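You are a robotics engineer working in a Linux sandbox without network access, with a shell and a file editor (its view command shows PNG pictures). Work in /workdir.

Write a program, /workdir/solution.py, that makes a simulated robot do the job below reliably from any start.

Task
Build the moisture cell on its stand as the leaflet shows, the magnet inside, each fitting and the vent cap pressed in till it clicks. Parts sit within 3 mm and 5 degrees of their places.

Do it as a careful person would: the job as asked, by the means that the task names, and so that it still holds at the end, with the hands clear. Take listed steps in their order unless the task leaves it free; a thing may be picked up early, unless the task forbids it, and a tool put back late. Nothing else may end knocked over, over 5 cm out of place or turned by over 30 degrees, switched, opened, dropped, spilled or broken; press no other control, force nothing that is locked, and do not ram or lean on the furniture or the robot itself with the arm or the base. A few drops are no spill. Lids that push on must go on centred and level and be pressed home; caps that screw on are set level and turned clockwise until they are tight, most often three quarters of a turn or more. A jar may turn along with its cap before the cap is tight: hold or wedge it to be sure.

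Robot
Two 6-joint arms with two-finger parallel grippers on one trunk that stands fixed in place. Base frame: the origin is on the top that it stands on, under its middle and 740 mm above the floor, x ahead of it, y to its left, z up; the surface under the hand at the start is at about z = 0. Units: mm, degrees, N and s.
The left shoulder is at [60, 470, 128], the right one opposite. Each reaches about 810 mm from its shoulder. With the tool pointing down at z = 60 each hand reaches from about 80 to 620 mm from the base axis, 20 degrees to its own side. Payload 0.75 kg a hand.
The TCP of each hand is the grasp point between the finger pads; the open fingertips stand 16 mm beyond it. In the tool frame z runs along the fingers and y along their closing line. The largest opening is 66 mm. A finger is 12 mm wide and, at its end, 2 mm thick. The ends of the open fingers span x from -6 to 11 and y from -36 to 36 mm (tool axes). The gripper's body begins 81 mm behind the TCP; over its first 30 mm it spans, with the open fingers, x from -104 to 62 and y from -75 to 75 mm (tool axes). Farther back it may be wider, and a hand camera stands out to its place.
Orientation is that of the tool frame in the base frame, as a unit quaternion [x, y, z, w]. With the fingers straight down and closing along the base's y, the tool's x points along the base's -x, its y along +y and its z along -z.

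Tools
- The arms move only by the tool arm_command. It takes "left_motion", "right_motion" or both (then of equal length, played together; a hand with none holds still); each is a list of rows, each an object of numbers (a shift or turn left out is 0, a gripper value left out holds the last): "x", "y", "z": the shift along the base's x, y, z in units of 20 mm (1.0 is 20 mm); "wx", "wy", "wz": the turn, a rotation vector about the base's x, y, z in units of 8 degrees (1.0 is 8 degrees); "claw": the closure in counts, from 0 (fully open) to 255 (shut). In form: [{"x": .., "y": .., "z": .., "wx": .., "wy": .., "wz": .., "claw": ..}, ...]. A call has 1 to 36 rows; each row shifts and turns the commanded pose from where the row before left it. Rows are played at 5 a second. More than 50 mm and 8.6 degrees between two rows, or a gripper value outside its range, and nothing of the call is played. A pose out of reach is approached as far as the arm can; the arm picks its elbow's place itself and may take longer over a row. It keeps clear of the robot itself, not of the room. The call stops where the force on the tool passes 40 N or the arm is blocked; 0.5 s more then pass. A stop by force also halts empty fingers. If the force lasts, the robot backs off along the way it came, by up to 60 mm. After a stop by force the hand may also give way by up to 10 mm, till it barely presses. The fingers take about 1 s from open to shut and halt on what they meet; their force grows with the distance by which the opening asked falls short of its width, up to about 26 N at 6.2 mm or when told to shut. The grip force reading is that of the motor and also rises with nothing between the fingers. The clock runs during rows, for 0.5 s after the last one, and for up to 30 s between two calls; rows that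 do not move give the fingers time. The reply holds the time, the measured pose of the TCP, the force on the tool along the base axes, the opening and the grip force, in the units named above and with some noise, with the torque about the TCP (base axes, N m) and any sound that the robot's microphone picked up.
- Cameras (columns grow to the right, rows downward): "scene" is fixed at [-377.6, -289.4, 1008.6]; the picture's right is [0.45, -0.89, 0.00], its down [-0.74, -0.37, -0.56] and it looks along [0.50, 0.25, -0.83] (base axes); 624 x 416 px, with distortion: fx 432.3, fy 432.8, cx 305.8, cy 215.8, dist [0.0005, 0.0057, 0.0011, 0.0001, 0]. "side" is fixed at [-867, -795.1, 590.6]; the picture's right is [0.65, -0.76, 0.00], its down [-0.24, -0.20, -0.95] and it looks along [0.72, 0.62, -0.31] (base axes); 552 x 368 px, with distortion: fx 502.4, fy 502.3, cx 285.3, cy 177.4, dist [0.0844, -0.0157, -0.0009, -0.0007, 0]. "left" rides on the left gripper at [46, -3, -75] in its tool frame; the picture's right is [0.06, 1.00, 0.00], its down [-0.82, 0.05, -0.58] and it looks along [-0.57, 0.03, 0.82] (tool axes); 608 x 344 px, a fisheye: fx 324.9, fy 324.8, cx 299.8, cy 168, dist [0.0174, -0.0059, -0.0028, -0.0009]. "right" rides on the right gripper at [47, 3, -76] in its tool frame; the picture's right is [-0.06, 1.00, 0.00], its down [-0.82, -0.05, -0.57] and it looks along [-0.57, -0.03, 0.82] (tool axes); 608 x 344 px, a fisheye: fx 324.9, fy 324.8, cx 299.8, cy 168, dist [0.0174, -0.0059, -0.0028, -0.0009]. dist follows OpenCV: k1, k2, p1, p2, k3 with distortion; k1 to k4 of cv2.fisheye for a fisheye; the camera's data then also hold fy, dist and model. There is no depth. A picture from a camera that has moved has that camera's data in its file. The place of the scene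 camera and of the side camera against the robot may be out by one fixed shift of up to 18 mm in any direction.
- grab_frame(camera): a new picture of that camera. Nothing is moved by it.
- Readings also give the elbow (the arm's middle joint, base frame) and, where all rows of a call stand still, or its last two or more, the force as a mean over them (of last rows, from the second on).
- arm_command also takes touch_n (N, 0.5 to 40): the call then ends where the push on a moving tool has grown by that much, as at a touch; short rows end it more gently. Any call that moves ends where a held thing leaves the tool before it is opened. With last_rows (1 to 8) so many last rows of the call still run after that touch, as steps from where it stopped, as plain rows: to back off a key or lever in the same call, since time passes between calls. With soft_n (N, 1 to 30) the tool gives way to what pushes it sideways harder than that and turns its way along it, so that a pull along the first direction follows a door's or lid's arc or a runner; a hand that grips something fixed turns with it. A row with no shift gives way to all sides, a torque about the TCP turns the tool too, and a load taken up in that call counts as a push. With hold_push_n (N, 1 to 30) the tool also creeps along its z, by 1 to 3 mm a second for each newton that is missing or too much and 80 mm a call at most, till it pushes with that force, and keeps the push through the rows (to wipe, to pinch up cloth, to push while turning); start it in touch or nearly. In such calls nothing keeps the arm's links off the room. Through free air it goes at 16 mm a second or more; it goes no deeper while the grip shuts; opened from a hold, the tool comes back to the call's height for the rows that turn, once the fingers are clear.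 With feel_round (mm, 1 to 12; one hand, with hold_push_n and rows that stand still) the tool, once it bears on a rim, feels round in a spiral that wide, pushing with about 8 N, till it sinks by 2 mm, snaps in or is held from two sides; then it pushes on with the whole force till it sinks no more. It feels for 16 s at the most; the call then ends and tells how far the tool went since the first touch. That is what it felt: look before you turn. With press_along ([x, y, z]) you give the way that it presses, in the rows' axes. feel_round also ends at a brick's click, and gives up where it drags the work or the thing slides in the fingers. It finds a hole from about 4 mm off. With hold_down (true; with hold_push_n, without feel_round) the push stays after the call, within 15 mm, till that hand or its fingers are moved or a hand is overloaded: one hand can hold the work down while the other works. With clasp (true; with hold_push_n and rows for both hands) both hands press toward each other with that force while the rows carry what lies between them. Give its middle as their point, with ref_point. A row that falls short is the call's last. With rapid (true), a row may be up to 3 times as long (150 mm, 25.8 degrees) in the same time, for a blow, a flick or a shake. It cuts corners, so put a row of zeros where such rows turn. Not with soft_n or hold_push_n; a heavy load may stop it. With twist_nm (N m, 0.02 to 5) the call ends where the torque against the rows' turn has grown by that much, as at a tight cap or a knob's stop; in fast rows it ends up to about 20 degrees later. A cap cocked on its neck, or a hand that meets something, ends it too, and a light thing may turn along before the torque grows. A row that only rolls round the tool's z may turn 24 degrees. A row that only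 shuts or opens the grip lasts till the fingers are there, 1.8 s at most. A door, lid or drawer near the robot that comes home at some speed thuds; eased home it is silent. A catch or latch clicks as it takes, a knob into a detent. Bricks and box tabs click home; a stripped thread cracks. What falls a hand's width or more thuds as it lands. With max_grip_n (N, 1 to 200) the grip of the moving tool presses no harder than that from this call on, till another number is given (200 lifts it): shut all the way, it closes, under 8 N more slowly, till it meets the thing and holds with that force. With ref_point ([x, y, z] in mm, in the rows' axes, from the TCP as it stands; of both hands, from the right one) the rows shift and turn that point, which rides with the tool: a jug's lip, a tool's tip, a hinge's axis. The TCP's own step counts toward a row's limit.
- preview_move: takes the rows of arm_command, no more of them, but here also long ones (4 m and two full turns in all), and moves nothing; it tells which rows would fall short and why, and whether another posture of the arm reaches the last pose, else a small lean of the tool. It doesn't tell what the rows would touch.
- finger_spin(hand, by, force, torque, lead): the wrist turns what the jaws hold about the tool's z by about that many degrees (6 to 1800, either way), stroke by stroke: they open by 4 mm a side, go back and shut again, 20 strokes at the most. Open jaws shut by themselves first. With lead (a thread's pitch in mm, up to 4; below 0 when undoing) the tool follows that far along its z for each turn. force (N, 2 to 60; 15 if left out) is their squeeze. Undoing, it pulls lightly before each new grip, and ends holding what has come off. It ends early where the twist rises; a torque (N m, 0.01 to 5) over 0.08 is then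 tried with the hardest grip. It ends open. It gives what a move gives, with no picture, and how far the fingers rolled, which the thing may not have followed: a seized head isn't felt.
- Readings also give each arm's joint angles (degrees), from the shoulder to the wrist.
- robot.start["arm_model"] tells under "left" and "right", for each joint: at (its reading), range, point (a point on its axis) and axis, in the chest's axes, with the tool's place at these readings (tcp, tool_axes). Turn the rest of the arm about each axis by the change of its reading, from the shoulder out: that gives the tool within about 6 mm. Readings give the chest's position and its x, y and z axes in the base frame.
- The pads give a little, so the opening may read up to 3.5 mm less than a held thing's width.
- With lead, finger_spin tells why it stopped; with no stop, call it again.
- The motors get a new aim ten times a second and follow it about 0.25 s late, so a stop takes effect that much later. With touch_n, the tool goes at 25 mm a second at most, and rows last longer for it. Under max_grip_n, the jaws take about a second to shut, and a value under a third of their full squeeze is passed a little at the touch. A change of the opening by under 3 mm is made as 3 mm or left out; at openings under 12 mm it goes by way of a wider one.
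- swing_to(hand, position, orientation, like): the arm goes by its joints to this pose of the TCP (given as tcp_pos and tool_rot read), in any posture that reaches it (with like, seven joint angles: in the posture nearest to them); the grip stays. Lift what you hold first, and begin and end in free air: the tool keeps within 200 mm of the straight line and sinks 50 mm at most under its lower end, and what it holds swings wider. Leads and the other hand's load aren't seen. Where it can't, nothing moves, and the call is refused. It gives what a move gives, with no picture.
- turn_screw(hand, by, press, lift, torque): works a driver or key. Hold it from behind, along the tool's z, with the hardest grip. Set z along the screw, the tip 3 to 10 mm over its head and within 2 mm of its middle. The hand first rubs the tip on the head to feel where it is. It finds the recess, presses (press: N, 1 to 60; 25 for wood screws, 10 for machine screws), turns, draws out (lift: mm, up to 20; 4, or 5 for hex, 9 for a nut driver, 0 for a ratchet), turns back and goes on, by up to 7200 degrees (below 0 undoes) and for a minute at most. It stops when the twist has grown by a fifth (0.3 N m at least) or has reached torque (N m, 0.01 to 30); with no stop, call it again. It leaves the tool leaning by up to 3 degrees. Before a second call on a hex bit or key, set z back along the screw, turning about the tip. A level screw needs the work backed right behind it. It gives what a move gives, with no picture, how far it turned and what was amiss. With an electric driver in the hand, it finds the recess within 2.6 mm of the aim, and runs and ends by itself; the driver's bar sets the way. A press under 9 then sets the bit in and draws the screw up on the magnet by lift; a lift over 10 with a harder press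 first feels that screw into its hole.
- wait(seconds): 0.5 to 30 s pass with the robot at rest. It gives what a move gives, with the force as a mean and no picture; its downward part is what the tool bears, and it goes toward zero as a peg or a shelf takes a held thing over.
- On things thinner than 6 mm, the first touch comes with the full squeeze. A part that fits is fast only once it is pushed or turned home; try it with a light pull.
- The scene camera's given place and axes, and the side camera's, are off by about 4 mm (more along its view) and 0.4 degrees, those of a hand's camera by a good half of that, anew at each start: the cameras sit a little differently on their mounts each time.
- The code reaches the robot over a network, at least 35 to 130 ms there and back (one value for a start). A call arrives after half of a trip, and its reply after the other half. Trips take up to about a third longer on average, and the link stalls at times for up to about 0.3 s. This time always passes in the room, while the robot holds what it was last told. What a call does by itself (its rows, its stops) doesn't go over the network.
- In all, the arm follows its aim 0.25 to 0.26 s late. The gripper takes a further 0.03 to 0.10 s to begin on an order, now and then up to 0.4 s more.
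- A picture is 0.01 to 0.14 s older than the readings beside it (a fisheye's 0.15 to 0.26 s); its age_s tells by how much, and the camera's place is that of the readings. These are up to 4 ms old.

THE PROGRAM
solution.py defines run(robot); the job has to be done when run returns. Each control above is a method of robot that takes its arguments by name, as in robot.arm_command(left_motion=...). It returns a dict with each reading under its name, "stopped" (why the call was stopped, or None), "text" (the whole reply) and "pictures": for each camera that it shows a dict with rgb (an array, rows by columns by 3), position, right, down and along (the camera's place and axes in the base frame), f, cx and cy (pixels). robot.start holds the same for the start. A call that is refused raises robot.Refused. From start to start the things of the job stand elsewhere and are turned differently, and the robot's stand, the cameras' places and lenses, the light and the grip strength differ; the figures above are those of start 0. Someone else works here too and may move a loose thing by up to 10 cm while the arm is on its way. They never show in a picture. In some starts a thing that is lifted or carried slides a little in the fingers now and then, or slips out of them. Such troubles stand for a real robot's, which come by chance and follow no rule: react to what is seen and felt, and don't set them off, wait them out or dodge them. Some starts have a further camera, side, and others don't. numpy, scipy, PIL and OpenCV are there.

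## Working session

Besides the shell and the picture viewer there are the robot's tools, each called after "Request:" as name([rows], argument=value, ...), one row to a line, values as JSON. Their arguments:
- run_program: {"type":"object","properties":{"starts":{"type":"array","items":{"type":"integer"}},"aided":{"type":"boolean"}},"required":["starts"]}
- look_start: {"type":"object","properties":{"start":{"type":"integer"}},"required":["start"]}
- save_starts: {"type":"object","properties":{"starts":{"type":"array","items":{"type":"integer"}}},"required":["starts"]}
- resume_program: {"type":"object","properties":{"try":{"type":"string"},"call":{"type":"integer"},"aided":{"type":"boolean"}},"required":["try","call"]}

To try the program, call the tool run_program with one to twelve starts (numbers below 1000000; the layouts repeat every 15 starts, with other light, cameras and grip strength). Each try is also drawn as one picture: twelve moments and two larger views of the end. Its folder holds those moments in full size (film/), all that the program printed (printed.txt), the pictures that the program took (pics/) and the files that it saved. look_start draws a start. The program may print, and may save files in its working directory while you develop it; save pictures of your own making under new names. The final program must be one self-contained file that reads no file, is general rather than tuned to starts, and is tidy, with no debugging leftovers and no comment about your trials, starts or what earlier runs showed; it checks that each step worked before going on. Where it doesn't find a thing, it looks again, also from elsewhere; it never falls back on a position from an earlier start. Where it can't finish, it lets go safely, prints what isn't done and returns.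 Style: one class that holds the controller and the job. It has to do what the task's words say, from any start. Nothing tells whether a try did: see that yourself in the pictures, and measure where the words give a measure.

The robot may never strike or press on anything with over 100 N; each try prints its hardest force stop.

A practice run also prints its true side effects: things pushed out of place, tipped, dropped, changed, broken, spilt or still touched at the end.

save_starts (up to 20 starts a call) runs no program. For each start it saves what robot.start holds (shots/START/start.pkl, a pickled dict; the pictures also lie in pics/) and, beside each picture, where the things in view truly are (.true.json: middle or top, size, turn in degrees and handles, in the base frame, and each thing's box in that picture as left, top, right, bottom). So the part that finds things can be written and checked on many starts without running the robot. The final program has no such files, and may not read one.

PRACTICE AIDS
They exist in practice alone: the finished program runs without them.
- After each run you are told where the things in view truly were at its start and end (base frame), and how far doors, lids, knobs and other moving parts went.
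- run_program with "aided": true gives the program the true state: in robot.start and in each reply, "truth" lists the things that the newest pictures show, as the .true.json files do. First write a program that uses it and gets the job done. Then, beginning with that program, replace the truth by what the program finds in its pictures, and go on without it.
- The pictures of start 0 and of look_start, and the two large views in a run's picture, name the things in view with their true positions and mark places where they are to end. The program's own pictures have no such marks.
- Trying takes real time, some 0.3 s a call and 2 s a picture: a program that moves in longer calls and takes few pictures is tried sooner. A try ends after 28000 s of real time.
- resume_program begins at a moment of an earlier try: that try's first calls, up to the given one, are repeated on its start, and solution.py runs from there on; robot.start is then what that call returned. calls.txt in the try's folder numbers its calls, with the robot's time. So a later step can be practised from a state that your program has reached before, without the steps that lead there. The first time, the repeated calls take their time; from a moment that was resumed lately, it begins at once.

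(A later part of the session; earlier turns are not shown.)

```bash
cd /workdir; cat src/c_things.py src/f_find.py
```

```text
# ---------------------------------------------------------------- the things
# The stand's frame lies on the bench under the middle of its ring, x toward the rod.

DECK = 62.0
STAND_LOW, STAND_HIGH = (-65, -60, 3), (95, 60, DECK)
STAND_MIDDLE = (15, 0, 52, 0, 0, 0)
ROD_X, ROD_TOP = 68.0, 189.0


def point(x, y, z):
    return np.array([x, y, z], float)


def stand_shape(eye):
    return np.vstack([
        box_outline(STAND_LOW, STAND_HIGH, 5, eye, 14),
        rim(UP * 76, 38, eye, 'far', 24, -1), rim(UP * DECK, 38, eye, 'near', 24, -1),
        rim(UP * DECK, 31, eye, 'far', 16, 1, 0.65), rim(UP * 73, 31, eye, 'near', 16, 1, 0.65),
        rim(point(ROD_X, 0, 138.5), 10, eye, 'near', 8, -1, 0.7),
        flanks(point(ROD_X, 0, 64), 5, 23, eye, 6, -1)])


def finger_shape(opening):
    """The edges of both fingers as the hand's camera sees them, in the tool's frame."""
    parts = []
    for s in (-1, 1):
        near, far, back, inner = (point(x, s * (y + opening / 2), z) for x, y, z in (
            (8.4, 0, 15.6), (-1.9, -0.1, 15.3), (14.1, 16, -16.4), (-16.8, 4, -26.4)))
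        parts += [edge(near, back, (-1, -s, -1), 14), edge(near, far, (0, s, -1), 6),
                  edge(far, inner, (1, s, 0), 14)]
    return lambda eye: np.vstack(parts)


def finger_body(opening, side):
    """Points on the edges of one finger, in the tool's frame."""
    levels = np.array([16, 11, 5, -2, -10, -20, -30, -42, -60, -80], float)
    x0, x1, thick = (np.interp(-levels, [-16, 14, 42, 80], v) for v in (
        (-3, -12, -22, -22), (9, 14, 20, 20), (2, 17, 30, 30)))
    return np.vstack([np.c_[x, side * (opening / 2 + y), levels]
                      for x in (x0, (x0 + x1) / 2, x1) for y in (0 * thick, thick)])


def grid_points(xs, ys, zs):
    return np.stack(np.meshgrid(xs, ys, zs), -1).reshape(-1, 3).astype(float)


HAND_BODY = np.vstack([
    grid_points(np.linspace(-40, 62, 7), np.linspace(-75, 75, 10), (-81,)),
    grid_points((-40, 10, 62), np.linspace(-75, 75, 10), (-96, -111)),
    grid_points((-104, -88, -72, -56), (-35, -17, 0, 17, 35), (-81, -115, -150)),
    grid_points((-40, 0, 45), (-45, -15, 15, 45), (-135, -160, -185, -210, -235)),
    grid_points((40, 60), (-12, 12), (-68,))])


# The vessel's and the lid's frames lie under their middles, the lid's x toward its eye.
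# A fitting's and the cap's frames lie at the shoulder between head and plug.

LID_TOP, LID_SEAT = 19.0, 141.0
RACK_TOP, RACK_PITCH = 92.0, 37.7
HOLDER_TOP, SOCKET = 12.0, point(35, 0, 22)
PLUG = 12.0


def fitting(port, slot, head, below, hue=None, radius=8.0, stem=2.0):
    """A fitting: its port in the lid, its slot in the rack, its head's height and its length below that."""
    return SimpleNamespace(
        port=point(*(16.26 * np.array(port)), LID_TOP), slot=point(slot * RACK_PITCH, 0, RACK_TOP),
        head=head, below=below, hue=hue, radius=radius,
        shape=tube_shape if hue is None else lambda eye: head_shape(eye, radius - 0.25, head),
        body=[(radius, 0, head), (6, -PLUG, 0)] + [(stem, -below, -PLUG)] * (below > PLUG))


def fallen_shape(name):
    """The outline of a fitting or of the cap that lies on its side or stands on its head."""
    body, coloured = PARTS[name].body, name in FITTINGS and PARTS[name].hue is not None
    layers = [COLOUR if coloured else GREY, COLOUR if coloured and name != 'platinum electrode' else GREY, GREY]
    insets = [1.5 if name == 'drying tube' else 0.2, 0.2, 0.2]      # the tube's glass wall hardly shows

    def end(eye, z, radius, outward, layer):
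        rows = rim(UP * z, radius - 0.5, eye, 'far' if (eye[2] - z) * outward > 0 else 'near', 8, 1, 0.6, layer)
        rows[:, 3:6] += UP * outward
        return rows

    def shape(eye):
        radius, _, top = body[0]
        crown = end(eye, top, radius, 1, layers[0])
        if unit(eye)[2] < -0.75:
            return np.vstack([rim(UP * 0, radius, eye, 'far', 14, layer=layers[0]), crown])
        sides = [flanks(UP * (low + 1), r - inset, high - low - 2, eye, 3 + int((high - low) / 6), 1, layer)
                 for (r, low, high), inset, layer in zip(body, insets, layers)]
        return np.vstack(sides + [crown, end(eye, body[-1][1], body[-1][0], -1, layers[len(body) - 1])])
    return shape


def head_shape(eye, radius, height):
    parts = [flanks(UP, radius, height - 3, eye, 8, 1, COLOUR),
             rim(UP * 0, radius, eye, 'near' if eye[2] > 0 else 'far', 10, 1, 0.8, COLOUR),
             rim(UP * height, radius - 0.8, eye, 'far' if eye[2] > height else 'near', 10, 1, 0.7, COLOUR)]
    if unit(eye - UP * height)[2] > 0.3:
        parts.append(rim(UP * height, 4, eye, 'all', 16, -1, layer=COLOUR))
    return np.vstack(parts)


def tube_shape(eye):
    """The drying tube's glass rim."""
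    return np.vstack([rim(UP * 84, 11, eye, 'all', 24), rim(UP * 84, 9, eye, 'all', 24, -1)])


def cell_shape(filled):
    """The lid on the vessel: the rings round its empty ports and the tops of the fittings in the others."""
    def shape(eye):
        parts = [rim(UP * LID_TOP, 45, eye, 'far', 16, layer=EITHER)]
        for name in FITTINGS:
            part = PARTS[name]
            layer = GREY if part.hue is None else COLOUR
            if name not in filled:
                parts += [rim(part.port + UP * 0.4, radius, eye, 'all', 16, sign, layer=layer)
                          for radius, sign in ((9.5, 1), (7.6, -1))]
            elif part.hue is not None:
                parts.append(rim(part.port + UP * part.head, 4, eye, 'all', 12, -1, layer=COLOUR))
        return np.vstack(parts)
    return shape


def vessel_shape(eye):
    return np.vstack([rim(UP * 87, 42, eye, 'all', 60), rim(UP * 87, 36.5, eye, 'all', 48, -1)])


def shape_at_stand(name):
    """The outline of a part where it is seen against the stand, which may be brighter than the part."""
    def shape(eye):
        rows = PARTS[name].shape(eye)
        rows[rows[:, 9] == GREY, 9] = EITHER
        return rows
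    return cell_shape(()) if name == 'lid' else shape


def lid_shape(eye):
    boss = point(ROD_X, 0, 0)
    disc = np.vstack([rim(UP * LID_TOP, 45, eye, 'far', 36, 1, 0.95), rim(UP * 7, 45, eye, 'near', 30, 1, 0.9)])
    ear = np.vstack([rim(boss + UP * 27, 12, eye, 'far', 14), rim(boss + UP * 7, 12, eye, 'near', 10)])
    parts = [disc[(disc[:, 0] < 0) | (abs(disc[:, 1]) > 15)], ear[ear[:, 0] > ROD_X - 6],
             rim(boss + UP * 27, 6, eye, 'near', 6, -1, 0.7)]
    for name in FITTINGS:
        port = PARTS[name].port
        parts.append(rim(port - UP * 0.7, 6.6, eye, 'near', 6, -1, 0.7))
        if name in ('septum stopper', 'dosing tip', 'platinum electrode'):
            parts.append(rim(port, 9.3, eye, 'all', 10, 1, layer=COLOUR))
    return np.vstack(parts)


def cap_shape(eye):
    return np.vstack([rim(UP * 15, 11.3, eye, 'far', 14), rim(UP * 0.5, 11.8, eye, 'near', 12),
                      flanks(UP, 11.9, 13, eye, 3), rim(UP * 15, 1.3, eye, 'all', 8, -1)])


def magnet_shape(eye):
    along = unit(np.array([1, 0, 0]) - unit(eye) * unit(eye)[0])
    across = np.cross(unit(eye), along)
    parts = []
    for s in (-1, 1):
        angles = np.radians(np.linspace(-65, 65, 6))[:, None]
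        radial = s * np.cos(angles) * along + np.sin(angles) * across
        end, side = point(11.2, 0, 0), 4.3 * s * across
        parts += [edge(side - end, side + end, side / 4.3, 9),
                  outline(s * end + 4.3 * radial, radial, np.cross(unit(eye), radial))]
    return np.vstack(parts)


def level_rectangle(half_length, half_width, z, count):
    """The edges of a level top that is brighter than what is round it."""
    return box_outline((-half_length, -half_width, z - 0.01), (half_length, half_width, z), 0, UP * 1e4, count)


def holder_shape(eye):
    """The dark plate for the small parts, and the hole of the socket on it."""
    return np.vstack([level_rectangle(60, 25, HOLDER_TOP, 14), rim(SOCKET, 8.6, eye, 'all', 24, -1)])


def rack_shape(names):
    """The rack with those of the coloured fittings that still stand in it."""
    def shape(eye):
        parts = [box_outline((-105, -35, RACK_TOP - 5), (105, 35, RACK_TOP), 0, eye, 12)]
        for part in (PARTS[name] for name in names if PARTS[name].hue is not None):
            parts.append(part.shape(eye - part.slot) + np.r_[part.slot, np.zeros(7)])
        return np.vstack(parts)
    return shape


PARTS = {
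    'vessel': SimpleNamespace(shape=vessel_shape, body=[(31, 0, 55), (41, 55, 86)]),
    'magnet': SimpleNamespace(shape=magnet_shape, body=[(15, -4, 4)]),
    'lid': SimpleNamespace(shape=lid_shape, body=[(34, 0, 7), (45, 7, LID_TOP)]),
    'septum stopper': fitting((0, 0), -1, 20, 12, hue=0),
    'dosing tip': fitting((-1, 1), 2, 34, 62, hue=135),
    'drain tip': fitting((-1, -1), 0, 34, 74, hue=48),
    'platinum electrode': fitting((1, 1), -2, 52, 66, hue=220, stem=3.0),
    'drying tube': fitting((1, -1), 1, 84, 12, radius=11.0),
    'vent cap': SimpleNamespace(shape=cap_shape, body=[(12, 0, 15), (7.5, -8, 0)]),
}
FITTINGS = [name for name, part in PARTS.items() if hasattr(part, 'port')]
LARGE = ('vessel', 'lid')


def shape_of(name, pose, racked):
    """The outline of a thing in the way that it stands or lies."""
    if name == 'rack':
        return rack_shape(racked)
    return fallen_shape(name) if stance_of(pose) else PARTS[name].shape


def rest_of(name, tilt):
    """The height of a thing's frame over what it stands or lies on."""
    if name not in PARTS:
        return 0.0
    body = PARTS[name].body
    return {0: -min(bottom for _, bottom, _ in body), 90: body[0][0], 180: body[0][2]}[tilt]


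def middle_of(name, pose):
    """The place on a thing at which to look."""
    heights = {'rack': RACK_TOP, 'vessel': 87, 'lid': LID_TOP, 'magnet': 0,
               'drying tube': 36 if stance_of(pose) else 84}
    return apply(pose, UP * heights[name] if name in heights else UP * PARTS[name].body[0][2] / 2)


def resting(name, place, yaw, tilt, level=0.0):
    """The pose of a thing that rests at a level with its middle over a place."""
    pose = upright(UP * (level + rest_of(name, tilt)), yaw, tilt)
    return shifted(pose, (place - middle_of(name, pose)) * [1, 1, 0])


def turns_of(name, tilt):
    """The yaws at which a thing looks different."""
    if name == 'magnet':
        return range(0, 180, 12)
    return range(0, 360, 8) if name in ('lid', 'rack') or tilt == 90 else (0,)


def tilts_of(name):
    """The ways in which a loose thing may be found on the bench."""
    return (0, 90, 180) if name in ('septum stopper', 'vent cap') else (90,) if name in FITTINGS else (0,)


def freedom(name, pose, across, up, yaw):
    """The expected errors of a resting thing's place, height and yaw, as shifts and turns in its own axes."""
    vertical = abs(pose[2, :3]) > 0.7
    return np.r_[np.where(vertical, up, across), vertical * yaw * (len(turns_of(name, stance_of(pose))) > 1)]


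def alike(pose, other, name):
    """Whether two poses of a thing are much the same."""
    axis = 0 if name in ('lid', 'rack') else 2
    return length(pose[:3, 3] - other[:3, 3]) < 6 and pose[:3, axis] @ other[:3, axis] > 0.98


def hull_of(name):
    """Points on a thing's surface, in its own frame."""
    if name == 'magnet':
        return grid_points((-14, -7, 0, 7, 14), (-3, 3), (-3, 3))
    if name == 'holder':
        return grid_points(range(-60, 61, 10), (-25, -12, 0, 12, 25), (6,))
    rings = [(0, *cylinder) for cylinder in PARTS[name].body] + [(ROD_X, 12, 7, 27)] * (name == 'lid')
    return np.vstack([rim(point(x, 0, z), radius, UP, 'all', 4 + int(radius / 2))[:, :3]
                      for x, radius, bottom, top in rings
                      for z in np.linspace(bottom, top, 2 + int((top - bottom) / 20))])


def colour_spots(view, hue):
    """Pixels at the middles of the larger patches of a colour."""
    hsv = cv2.cvtColor(view.rgb, cv2.COLOR_RGB2HSV)
    mask = (abs(wrapped(hsv[..., 0] - hue)) < 22) & (hsv[..., 1] > 0.4) & (view.layers[COLOUR] > 35)
    _, _, stats, middles = cv2.connectedComponentsWithStats(mask.astype(np.uint8) * view.free)
    return [middles[k] for k in 1 + np.argsort(-stats[1:, cv2.CC_STAT_AREA])[:4]
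            if stats[k, cv2.CC_STAT_AREA] > 30]


def has_colour(view, name, pose):
    """Whether a view shows a coloured fitting's own colour at its head; other things always pass."""
    if name not in FITTINGS or PARTS[name].hue is None:
        return True
    spots = grid_points((-4, 0, 4), (-4, 0, 4), np.linspace(3, PARTS[name].head - 3, 5))
    mean = pick(view.rgb, project(view, apply(pose, spots))).mean(0)
    hue, saturation, _ = cv2.cvtColor(mean[None, None], cv2.COLOR_RGB2HSV)[0, 0]
    return abs(wrapped(hue - PARTS[name].hue)) < 24 and saturation > 0.25


def bright_spots(view, z, least, most):
    """Poses at height z of bright patches of a given area in mm2, x along their length."""
    grey, found = view.layers[GREY], []
    for level in (0.35, 0.5, 0.75):
        dark, bright = np.percentile(grey[view.free > 0], (15, 99.95))
        mask = (grey > dark + level * (bright - dark)).astype(np.uint8) * view.free
        count, labels, stats, middles = cv2.connectedComponentsWithStats(mask)
        for k in range(1, count):
            place = at_height(view, middles[k], z)
            area = stats[k, cv2.CC_STAT_AREA] * (length(place - view.pose[:3, 3]) / view.focal[0]) ** 2
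            on_bench = BENCH[0] < place[0] < BENCH[1] and BENCH[2] < place[1] < BENCH[3]
            if least < area < most and on_bench and all(length(place - p[:3, 3]) > 4 for p in found):
                points = at_height(view, np.argwhere(labels == k)[:, ::-1], z)[:, :2]
                found.append(upright(place, bearing(np.linalg.eigh(np.cov(points.T))[1][:, 1])))
    return found


def rack_guesses(view):
    """Poses of the rack that two coloured heads in a view suggest."""
    heads = [(part.slot[0], at_height(view, pixel, RACK_TOP + part.head / 2))
             for part in (PARTS[name] for name in FITTINGS) if part.hue is not None
             for pixel in colour_spots(view, part.hue)]
    return [upright((a - unit((b - a) * [1, 1, 0]) * along_a) * [1, 1, 0], bearing(b - a))
            for along_a, a in heads for along_b, b in heads
            if along_b > along_a and abs(length((b - a)[:2]) - (along_b - along_a)) < 8]


def on_level(view, name, pose, like):
    """The pose, set level and moved along the line of sight to the height of another."""
    middle = at_height(view, project(view, middle_of(name, pose)), middle_of(name, like)[2])
    return shifted(levelled(pose), middle - middle_of(name, levelled(pose)))


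def best_turned(view, name, place, tilt, level, reach):
    """The resting pose near a place at which a part's outline best fits a view."""
    guesses = [resting(name, place, yaw, tilt, level) for yaw in turns_of(name, tilt)]
    return on_level(view, name, align(view, shape_of(name, guesses[0], ()), guesses, reach), guesses[0])


def guesses_for(view, name):
< truncated lines 328-482 >
... depth mm beyond the TCP."""
    return nudged(tool_at(place, heading, lean), (-PAD_X, 0, -depth, 0, 0, 0))


def tip_drop(lean, depth):
    """How far the fingers' lowest corner lies under the place where their pads meet."""
    return 6 * abs(np.sin(np.radians(lean))) + (16 - depth) * np.cos(np.radians(lean))


def grip(tool, width, opening, cost):
    """A way to hold a thing: the tool's pose in its frame, the width held, the opening to come with, a cost."""
    return SimpleNamespace(tool=tool, width=width, opening=opening, cost=cost)


def drags_of(name):
    """Ways to hold the lid or the holder that do for sliding it over the bench."""
    if name == 'lid':
        return [grip(pinch((ROD_X, 0, 20.5 + tip_drop(lean, 13)), heading, lean, 13), 24, 38, lean / 5)
                for lean in (0, 15, 30) for heading in range(0, 360, 30)]
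    return [grip(pinch((x, 0, 3 + tip_drop(lean, 13)), heading, lean, 13), 50, 64, lean / 5 + abs(x) / 6)
            for x in (-48, -24, 0, 52) for lean in (0, 15, 30) for heading in (0, 180)]


def grips_of(name, tilt):
    """Ways to take a part that stands, lies or is turned over."""
    radius, _, top = PARTS[name].body[0]
    if tilt == 90:
        return [grip(pinch((0, 0, max(top - 11, top * 0.65)), 180 * (lean < 0), lean, 12.5), 2 * radius,
                     2 * radius + 13, (abs(lean) - 50) / 4 + 4 * (lean > 0)) for lean in (-52, -62, -75, -90, 58, 72, 90)]
    if tilt == 180:
        return [grip(pinch((0, 0, top - 10.5), 0, lean, 12), 2 * radius, 2 * radius + 13, 0) for lean in (138, 144)]
    if name == 'vessel':
        return [grip(pinch((0, side * 39, 85.5), 0, lean, 10), 5.7, 30, abs(lean) / 8)
                for lean in (0, 12, 24, 36) for side in (-1, 1)]
    if name == 'lid':
        return [grip(pinch((ROD_X, 0, 20.5 + tip_drop(lean, 13)), heading, lean, 13), 24, 40, abs(lean) / 5)
                for lean in (0, 10, 18, 26, 34, -12, -26) for heading in (-90, 90)]
    if name == 'magnet':
        ways = [(0, heading, 8, 24, abs(heading) / 4) for heading in (0, -18, 18, -32, 32)]
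        ways += [(aside, 90 + skew, 30, 40, 4 + 2 * abs(aside) + abs(skew) / 3)
                 for aside in (0, -2, 2) for skew in (0, -9, 9)]
        return [grip(pinch((0, aside, tip_drop(lean, 14) - 3), heading, lean, 14), width, opening, cost + abs(lean) / 5)
                for lean in (0, 12, 24, 34, -12) for aside, heading, width, opening, cost in ways]
    if name == 'vent cap':
        return [grip(pinch((0, 0, 9), 0, lean, 11), 24, 40, abs(lean - 15) / 8) for lean in (0, 15, 28, 38, 48)]
    return [grip(pinch((0, 0, max(top - 11, 14)), 0, lean, 9), 2 * radius, 2 * radius + 13, abs(lean - 15) / 8)
            for lean in (0, 15, 28, 38, 48)]


def slid_poses(name, pose, tool):
    """Poses into which a held part may have slid; the vessel and the lid, held at one side, may also have tipped."""
    pads = tool @ frame(PADS)
    spins = [(0, 0)] + [np.roll((angle, 0), k) for angle in (-12, -8, -4, 4, 8, 12) for k in (0, 1) if name in LARGE]
    return [shifted(nudged(pads, (0, 0, 0, *spin, 0)) @ inverse(pads) @ pose, -UP * drop)
            for drop in range(13) for spin in spins]


def yaws_of(name, tilt):
    """The turns about the upright that leave a part as it is."""
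    return (0,) if tilt == 90 else {'lid': (0,), 'magnet': (0, 180)}.get(name, range(0, 360, 10))


def backed(pose, distance):
    """A tool pose drawn back along the fingers."""
    return nudged(pose, (0, 0, -distance, 0, 0, 0))


def rise_of(name):
    """How far a part has to be raised from its seat to be free of it."""
    return PARTS[name].below + 12 if name in FITTINGS else {'vessel': 24, 'magnet': 52, 'lid': 50}.get(name, 20)


def poses_round(name, tool):
    """The tool's poses on its way to and from a part, and with the part."""
    return [backed(tool, 55), backed(tool, 25), tool] + [
        shifted(tool, UP * height) for height in (HOVER / 2, HOVER, rise_of(name) * 0.6, rise_of(name))]


PLAIN = [(UP * 0, 10, 13, 0)]       # as entries_of, for a part that is only set down


def entries_of(name):
    """The narrow places on a part's way down into its seat.

    Each has the point that has to find its way in and three heights of the part over its seat:
    where that starts, where it is through at the latest, and how far to go.
    """
    if name in FITTINGS:
        below = PARTS[name].below
        stem = [(-UP * below, below, below - 5.5, below - 9)] * (below > PLUG)
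        return stem + [(-UP * PLUG, PLUG, 7.5 if stem else 5.5, 3)]
    return {'vessel': [(UP * 0, 14, 2.5, -1)], 'magnet': PLAIN, 'vent cap': [(UP * -8, 8, 3.2, 1)],
            'lid': [(point(ROD_X, 0, 7), 41, 35.5, 30), (UP * 0, 7, 3, -0.5)]}[name]



    # ------------------------------------------------------------ finding things

    def put(self, name, pose):
        """Notes where a thing is; the socket goes with the holder, the fittings in the rack go with the rack."""
        self.things[name] = pose
        if name == 'holder':
            self.things['socket'] = pose
        if name == 'rack':
            for racked in self.in_rack:
                self.things[racked] = pose @ frame(PARTS[racked].slot)

    def ground_under(self, name, pose):
        """The name of what a thing at this pose rests on, and the height of its frame when it rests there."""
        rest, middle = rest_of(name, stance_of(pose)), middle_of(name, pose)
        for other, top in (('stand', DECK), ('rack', RACK_TOP), ('holder', HOLDER_TOP)):
            if other != name and other in self.things:
                if thing_obstacles(other, self.things[other])[0](point(*middle[:2], top - 1)[None])[0] < 0:
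                    if other == 'rack' and name in FITTINGS and stance_of(pose) == 0:
                        return other, top
                    return other, LID_SEAT if (name, other) == ('lid', 'stand') else top + rest
        return 'bench', rest

    def in_sight(self, eye, target, name):
        """Whether no other thing stands between an eye and a target on a thing."""
        line = np.linspace(target + unit(eye - target) * 15, eye, 30)
        others = [other for other in ('stand', 'rack', 'leaflet') if other in self.things and other != name]
        screens = fixed_obstacles(self.arms.values())[:2] + [
            obstacle for other in others for obstacle in thing_obstacles(other, self.things[other])]
        return min(screen(line).min() for screen in screens) > 4

    def look_down(self, target, distances=(360, 400, 440), name=None, unlike=None):
        """A view of a place from above, by the nearer arm if it can; from another side than the view unlike."""
        def poses(arm):
            for lean in (-8, 8, -22, 22):
                for swing in (0, 30, -30, 60, -60, 100, -100):
                    for distance in distances:
                        pose = self.viewpoint(arm, target, distance, bearing(target - arm.shoulder) + swing, lean, 21)
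                        eye = apply(pose, CAMERA_IN_TOOL[arm.side][:3, 3])
                        new = unlike is None or unit(eye - target) @ unit(unlike.pose[:3, 3] - target) < 0.94
                        if new and (name is None or self.in_sight(eye, target, name)):
                            yield pose

        for arm in sorted(self.arms.values(), key=lambda arm: length(arm.shoulder - target)):
            if arm.load is None and arm.sightings:
                self.park(self.other(arm))
                self.open_to(arm, 66)
                view = self.go_and_look(arm, poses(arm))
                if view is not None:
                    return view
        return None

    def candidates(self, views, name):
        """The poses at which some views show a thing, the best supported first."""
        found = []
        taken = [obstacle for other in ('stand', 'leaflet', 'rack', 'lid') if other in self.things and other != name
                 for obstacle in thing_obstacles(other, self.things[other])]
        for view in views:
            for guess in guesses_for(view, name):
                shape, middle = shape_of(name, guess, self.in_rack), middle_of(name, guess)
                floating = guess[2, 3] > self.ground_under(name, guess)[1] + 20
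                known = any(alike(guess, pose, name) for _, pose in found)
                if floating or known or not self.in_sight(view.pose[:3, 3], middle, name):
                    continue
                seen = fit([view], shape, guess, freedom(name, guess, 8, 0.5, 10), (6, 3, 2))
                if seen.match > 0.45 and seen.sight > 0.3:
                    witnesses = [v for v in views if self.in_sight(v.pose[:3, 3], middle, name)
                                 and shown(v, project(v, middle))] or [view]
                    pose = fit(witnesses, shape, seen.pose, freedom(name, guess, 4, 0.5, 4), (4, 3)).pose
                    room = min(obstacle(middle_of(name, pose)[None])[0] for obstacle in taken)
                    found.append(((room > (5 if name in FITTINGS else 9)) * support(witnesses, shape, pose), pose))
        say('  candidates', name, [(round(float(s), 1), p[:3, 3].round().tolist(), stance_of(p)) for s, p in sorted(found, key=lambda c: -c[0])[:4]])
        return [pose for score, pose in sorted(found, key=lambda candidate: -candidate[0]) if score > 0]

    def sight_of(self, view, name, guess, reach, any_way=False):
        """The pose at which a view shows a thing near a guess, or None; with any_way, however it is turned."""
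        starts = [on_level(view, name, align(view, shape_of(name, guess, self.in_rack), [guess], reach), guess)]
        if any_way and name != 'rack':
            level = guess[2, 3] - rest_of(name, stance_of(guess))
            starts += [best_turned(view, name, middle_of(name, guess), tilt, level, reach)
                       for tilt in tilts_of(name) if level > -5]
        fits = [fit([view], shape_of(name, start, self.in_rack), start, freedom(name, start, 6, 0, 6))
                for start in starts]
        seen = max(fits, key=lambda seen: seen.match + 0.2 * (seen.match > 0.86 and not stance_of(seen.pose)))
        say('  sight', name, seen.pose[:3, 3] - guess[:3, 3], stance_of(seen.pose), 'match', seen.match, 'sight', seen.sight, 'view', view.n, [round(float(f.match), 2) for f in fits])
        least = 0.85 if name == 'lid' else 0.65 if stance_of(seen.pose) else 0.5
        return seen.pose if seen.match > least and seen.sight > 0.2 and has_colour(view, name, seen.pose) else None

    def confirm(self, name, guess):
        """Looks at a thing's supposed place from two sides; gives the pose on which both views agree, or None."""
        views, places = [], []
        for _ in range(2):
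            target = middle_of(name, guess)
            view = self.look_down(target, range(300 if name == 'rack' else 220, 400, 30), name, *views)
            guess = view and self.sight_of(view, name, guess, 30, not views)
            if guess is None:
                return None
            views.append(view)
            places.append(middle_of(name, guess))
        eyes = [view.pose[:3, 3] for view in views]
        seen = fit(views, shape_of(name, guess, self.in_rack), shifted(guess, crossing(eyes, places) - places[1]),
                   freedom(name, guess, 4, 4, 4), (4, 3, 2))
        holder = find_holder(views) if name in ('magnet', 'vent cap') else None
        if holder is not None:
            self.put('holder', holder)
        over = seen.pose[2, 3] - self.ground_under(name, seen.pose)[1]
        say('  confirm', name, seen.pose[:3, 3], round(bearing(seen.pose[:3, 0])), stance_of(seen.pose), seen.match, 'over', over)
        if seen.match < 0.5 or not -7 < over < 15:
            return None
        sight = unit(np.mean(eyes, 0) - middle_of(name, seen.pose))
        return shifted(seen.pose, sight / sight[2] * (np.clip(over, -1, 3) / 2 - over))

    def suspects(self, name):
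        """Poses at which a thing may be: where it was, then from looks round there and over the whole bench."""
        last = self.things.get(name, frame((150, 0, 0)))
        if name in self.things:
            yield levelled(last)
        yield from self.hints.pop(name, ())
        near = [last[:3, 3] * [1, 1, 0] + point(x, y, 0) for x, y in ((0, 0), (0, 80), (0, -80), (80, 0), (-80, 0))]
        far = grid_points((20, 150, 280, 410), range(-400, 481, 160), (0,))
        for place in near + sorted(far, key=lambda place: length(place - near[0])):
            view = self.look_down(place)
            found = self.candidates([view], name) if view else []
            yield from [pose for pose in found if name != 'rack' or name not in self.things
                        or pose[:3, 0] @ last[:3, 0] > 0][:2]

    def find(self, name):
        """Makes sure of a loose thing's place; tells whether it was found."""
        tried = []
        for guess in self.suspects(name):
            if sum(alike(guess, pose, name) for pose in tried) < 2:
                tried.append(guess)
                pose = self.confirm(name, guess)
                if pose is not None:
                    self.put(name, pose)
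                    self.hints.pop(name, None)
                    return True
        return False

    def locate(self, name):
        """Finds a part, or the rack that it stands in; a fitting that shows nowhere else is sought in the rack."""
        if name not in self.in_rack and (self.find(name) or self.find(name)):
            return True
        if name in FITTINGS:
            self.in_rack.add(name)
        return name in FITTINGS and (self.find('rack') or self.find('rack'))

    def survey(self):
        """Calibrates both arms and notes roughly where the things on the bench are; tells whether that worked."""
        left, right = self.arms['left'], self.arms['right']
        if not (self.find_stand(left) or self.find_stand(right)):
            return False
        for arm, places in ((left, ((100, 150), (260, 200), (230, 400), (40, 300))),
                            (right, ((60, -130), (280, -80), (280, -300), (60, -290)))):
            self.park(self.other(arm))
            if not (self.calibrate(arm) or self.calibrate(arm)):
                return False
            self.views += filter(None, [self.look_down(point(x, y, 0)) for x, y in places])
        for view in self.views:
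            view.pose = nudged(corrected(view.arm, view.joints, view.reported), view.arm.mount)
        for name, pose in (('leaflet', find_leaflet(self.views)), ('holder', find_holder(self.views))):
            if pose is not None:
                self.put(name, pose)
        for name in ('rack', 'vessel', 'lid', 'magnet', 'vent cap'):
            found = self.candidates(self.views, name)
            if found:
                self.put(name, found[0])
                self.hints[name] = [pose for pose in found if not alike(pose, found[0], name)][:3]
        return all(name in self.things or self.find(name) for name in ('rack', 'vessel'))
```

```bash
cd /workdir; sed -n 325,485p src/c_things.py
```

```text
def guesses_for(view, name):
    """Poses at which a view may show a thing on the bench, or a small part on the holder, the stand or the rack."""
    if name == 'vessel':
        return [upright(place) for place in circles([view], 87, (42, -36.5), 2)]
    if name == 'lid':
        return [best_turned(view, name, place, 0, 0, 4) for place in circles([view], 14, (45,), 2)]
    if name == 'magnet':
        return [on_level(view, name, pose, upright(UP * z)) for pose in bright_spots(view, 4, 90, 450) for z in (4, 16)]
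    if name == 'vent cap':
        return [best_turned(view, name, pose[:3, 3], tilt, 0, 4)
                for pose in bright_spots(view, 14, 220, 950) for tilt in tilts_of(name)]
    if name == 'drying tube':
        return [best_turned(view, name, pose[:3, 3], 90, 0, 12) for pose in bright_spots(view, 11, 500, 2600)]
    if name in FITTINGS:
        return [best_turned(view, name, at_height(view, pixel, level + 8), tilt, level, 10)
                for pixel in colour_spots(view, PARTS[name].hue)[:2]
                for level in (0, DECK, RACK_TOP) for tilt in tilts_of(name)]
    top = level_rectangle(105, 35, RACK_TOP, 60)
    return rack_guesses(view) or [pose @ upright((0, 0, 0), yaw) for yaw in (0, 180)
                                  for pose in spotted([view], top, range(0, 180, 4), 2, 3.0)]


def find_leaflet(views):
    """The leaflet's pose, from its foot and the sides of its base; None if the views do not show it."""
    rows = np.vstack([edge((0, -250, 2), (0, 250, 2), (-1, 0, 0), 160)]
                     + [edge((0, y, 2), (120, y, 2), (0, np.sign(y), 0), 40) for y in (-210, 210)])
    found = spotted(views, rows, np.arange(-40, 40, 1.5), 1, 3.0)
    return found[0] if found else None


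def find_holder(views):
    """The pose of the holder for the small parts; None if the views do not show it."""
    for guess in spotted(views, level_rectangle(60, 25, HOLDER_TOP, 40), range(0, 180, 3), 2, floor=1.0):
        middle = apply(guess, UP * HOLDER_TOP)
        near = sorted((view for view in views if shown(view, project(view, middle))),
                      key=lambda view: length(view.pose[:3, 3] - middle))[:4]
        fits = [fit(near, holder_shape, guess @ upright((0, 0, 0), yaw), (4, 4, 0, 0, 0, 4), (5, 3, 2), 3)
                for yaw in (0, 180) if near]
        say('  holder', [(f.pose[:2, 3], round(bearing(f.pose[:3, 0])), round(f.match, 2), round(f.sight, 2)) for f in fits])
        if fits and max(seen.match for seen in fits) > 0.5:
            return max(fits, key=lambda seen: seen.match).pose
    return None


def support(views, shape, pose):
    """How strongly some views show a shape at a pose: matching edge points count for it, missing ones against."""
    total = 0.0
    for view in views:
        seen = trace(view, shape, pose, 2.5, 14)
        if seen.visible > 0.3 * seen.total:
            total += (len(seen.points) - 0.4 * seen.visible) / seen.total
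    return total


# ---------------------------------------------------------------- room
# An obstacle is a function that gives the distances of points from its surface.

def block(pose, low, high):
    middle, half = np.add(low, high) / 2, np.subtract(high, low) / 2
    into = inverse(pose)

    def distance(points):
        out = abs(apply(into, points) - middle) - half
        return np.linalg.norm(np.maximum(out, 0), axis=-1) + np.minimum(out.max(-1), 0)
    return distance


def post(pose, radius, bottom, top, bore=-1e3):
    into = inverse(pose)

    def distance(points):
        p = apply(into, points)
        out = np.hypot(p[:, 0], p[:, 1])
        side, ends = np.maximum(out - radius, bore - out), np.maximum(bottom - p[:, 2], p[:, 2] - top)
        return np.hypot(np.maximum(side, 0), np.maximum(ends, 0)) + np.minimum(np.maximum(side, ends), 0)
    return distance


def octagon(pose, half, top):
    squares = [block(pose @ upright((0, 0, 0), yaw), (-half, -half, 0), (half, half, top)) for yaw in (0, 45)]
    return lambda points: np.maximum(squares[0](points), squares[1](points))


def bar(start, end, radius):
    start, way = np.array(start, float), np.subtract(end, start)

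    def distance(points):
        share = np.clip((points - start) @ way / (way @ way), 0, 1)
        return np.linalg.norm(points - start - share[:, None] * way, axis=1) - radius
    return distance


def arm_obstacles(arm):
    elbow, wrist, _ = links(arm, arm.joints + arm.offsets)
    tool = true_pose(arm, arm.joints)
    return [bar(arm.shoulder, elbow, 60), bar(elbow, wrist, 50), bar(wrist, apply(tool, UP * -100), 55),
            block(tool, (-104, -75, -150), (62, 75, -75)), block(tool, (-20, -55, -80), (20, 55, 16))]


def fixed_obstacles(arms):
    """The robot's mast and the feet of its arms."""
    found = [post(frame(), 55, 0, 110), bar((0, 0, 60), (-110, 0, 600), 28),
             block(frame(), (-200, -80, 560), (30, 80, 800))]
    for arm in arms:
        foot = upright(arm.shoulder * [1, 1, 0])
        found += [octagon(foot, 104, 22), post(foot, 57, 0, 200), block(foot, (-200, -55, 0), (0, 55, 80))]
    return found


def guard_gap(arm, q, opening):
    """How far a hand is from the zone round its arm's foot into which the robot itself will not move it."""
    foot = arm.shoulder * [1, 1, 0]
    balls = [(x, side * y, z) for x, y, z in ((4, opening / 2 + 9, -9), (-5, 16, -118)) for side in (-1, 1)]
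    return (bar(foot + UP * 8, foot + UP * 17, 112)(apply(forward(arm, q), balls)) - (20, 20, 82, 82)).min()


def stand_obstacles(pose):
    rod = nudged(pose, (ROD_X, 0, 0, 0, 0, 0))
    return [block(pose, STAND_LOW, STAND_HIGH), post(pose, 38, DECK, 76),
            post(rod, 5, DECK, ROD_TOP), post(rod, 10, 138, 148)]


def thing_obstacles(name, pose):
    if name == 'stand':
        return stand_obstacles(pose)
    if name == 'rack':
        return [block(pose, (-105, -35, 0), (105, 35, RACK_TOP))]
    if name == 'leaflet':
        return [block(nudged(pose, (0, 0, 0, 0, 30, 0)), (-3, -215, 0), (30, 215, 310)),
                block(pose, (140, -215, 0), (200, 215, 265)), block(pose, (0, -215, 0), (200, 215, 8))]
    if name == 'holder':
        return [block(pose, (-58.5, -23.5, 0), (58.5, 23.5, HOLDER_TOP))]
    if name == 'socket':
        pegs = [post(pose @ frame((x, y, 0)), 1.5, 0, HOLDER_TOP + 4) for x in (-36, -16) for y in (-6, 6)]
        return pegs + [post(pose @ frame(SOCKET), 12, -SOCKET[2], 0)]
    if name == 'vessel':
        return [post(pose, 31, 0, 62, 27.5), post(pose, 36, 62, 74, 30), post(pose, 41, 74, 86, 33.5)]
    if name == 'magnet':
        return [bar(apply(pose, (-11, 0, 0)), apply(pose, (11, 0, 0)), 4)]
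    found = [post(pose, *cylinder) for cylinder in PARTS[name].body]
    return found + [post(nudged(pose, (ROD_X, 0, 0, 0, 0, 0)), 12, 7, 27)] * (name == 'lid')


# ---------------------------------------------------------------- grips

PAD_X = 3.0
PADS = point(PAD_X, 0, 12)
HOVER = 14.0        # the open fingers come straight down from this height
EMPTY = 2.0         # shut fingers that read less than this hold nothing
REGRIP = -3.0       # a part whose hold rates lower than this for setting it in is set down and taken anew
ASIDES = ((0, 0), (0, 1.9), (0, -1.9), (1.9, 0), (-1.9, 0), (0, 0), (0, 3.8), (0, -3.8),
          (2, 2), (-2, -2), (-2, 2), (2, -2), (0, 5.7), (0, -5.7))       # where to try a part that does not go in


def pinch(place, heading, lean, depth):
    """The tool pose whose pads meet at a place, depth mm beyond the TCP."""
    return nudged(tool_at(place, heading, lean), (-PAD_X, 0, -depth, 0, 0, 0))
```

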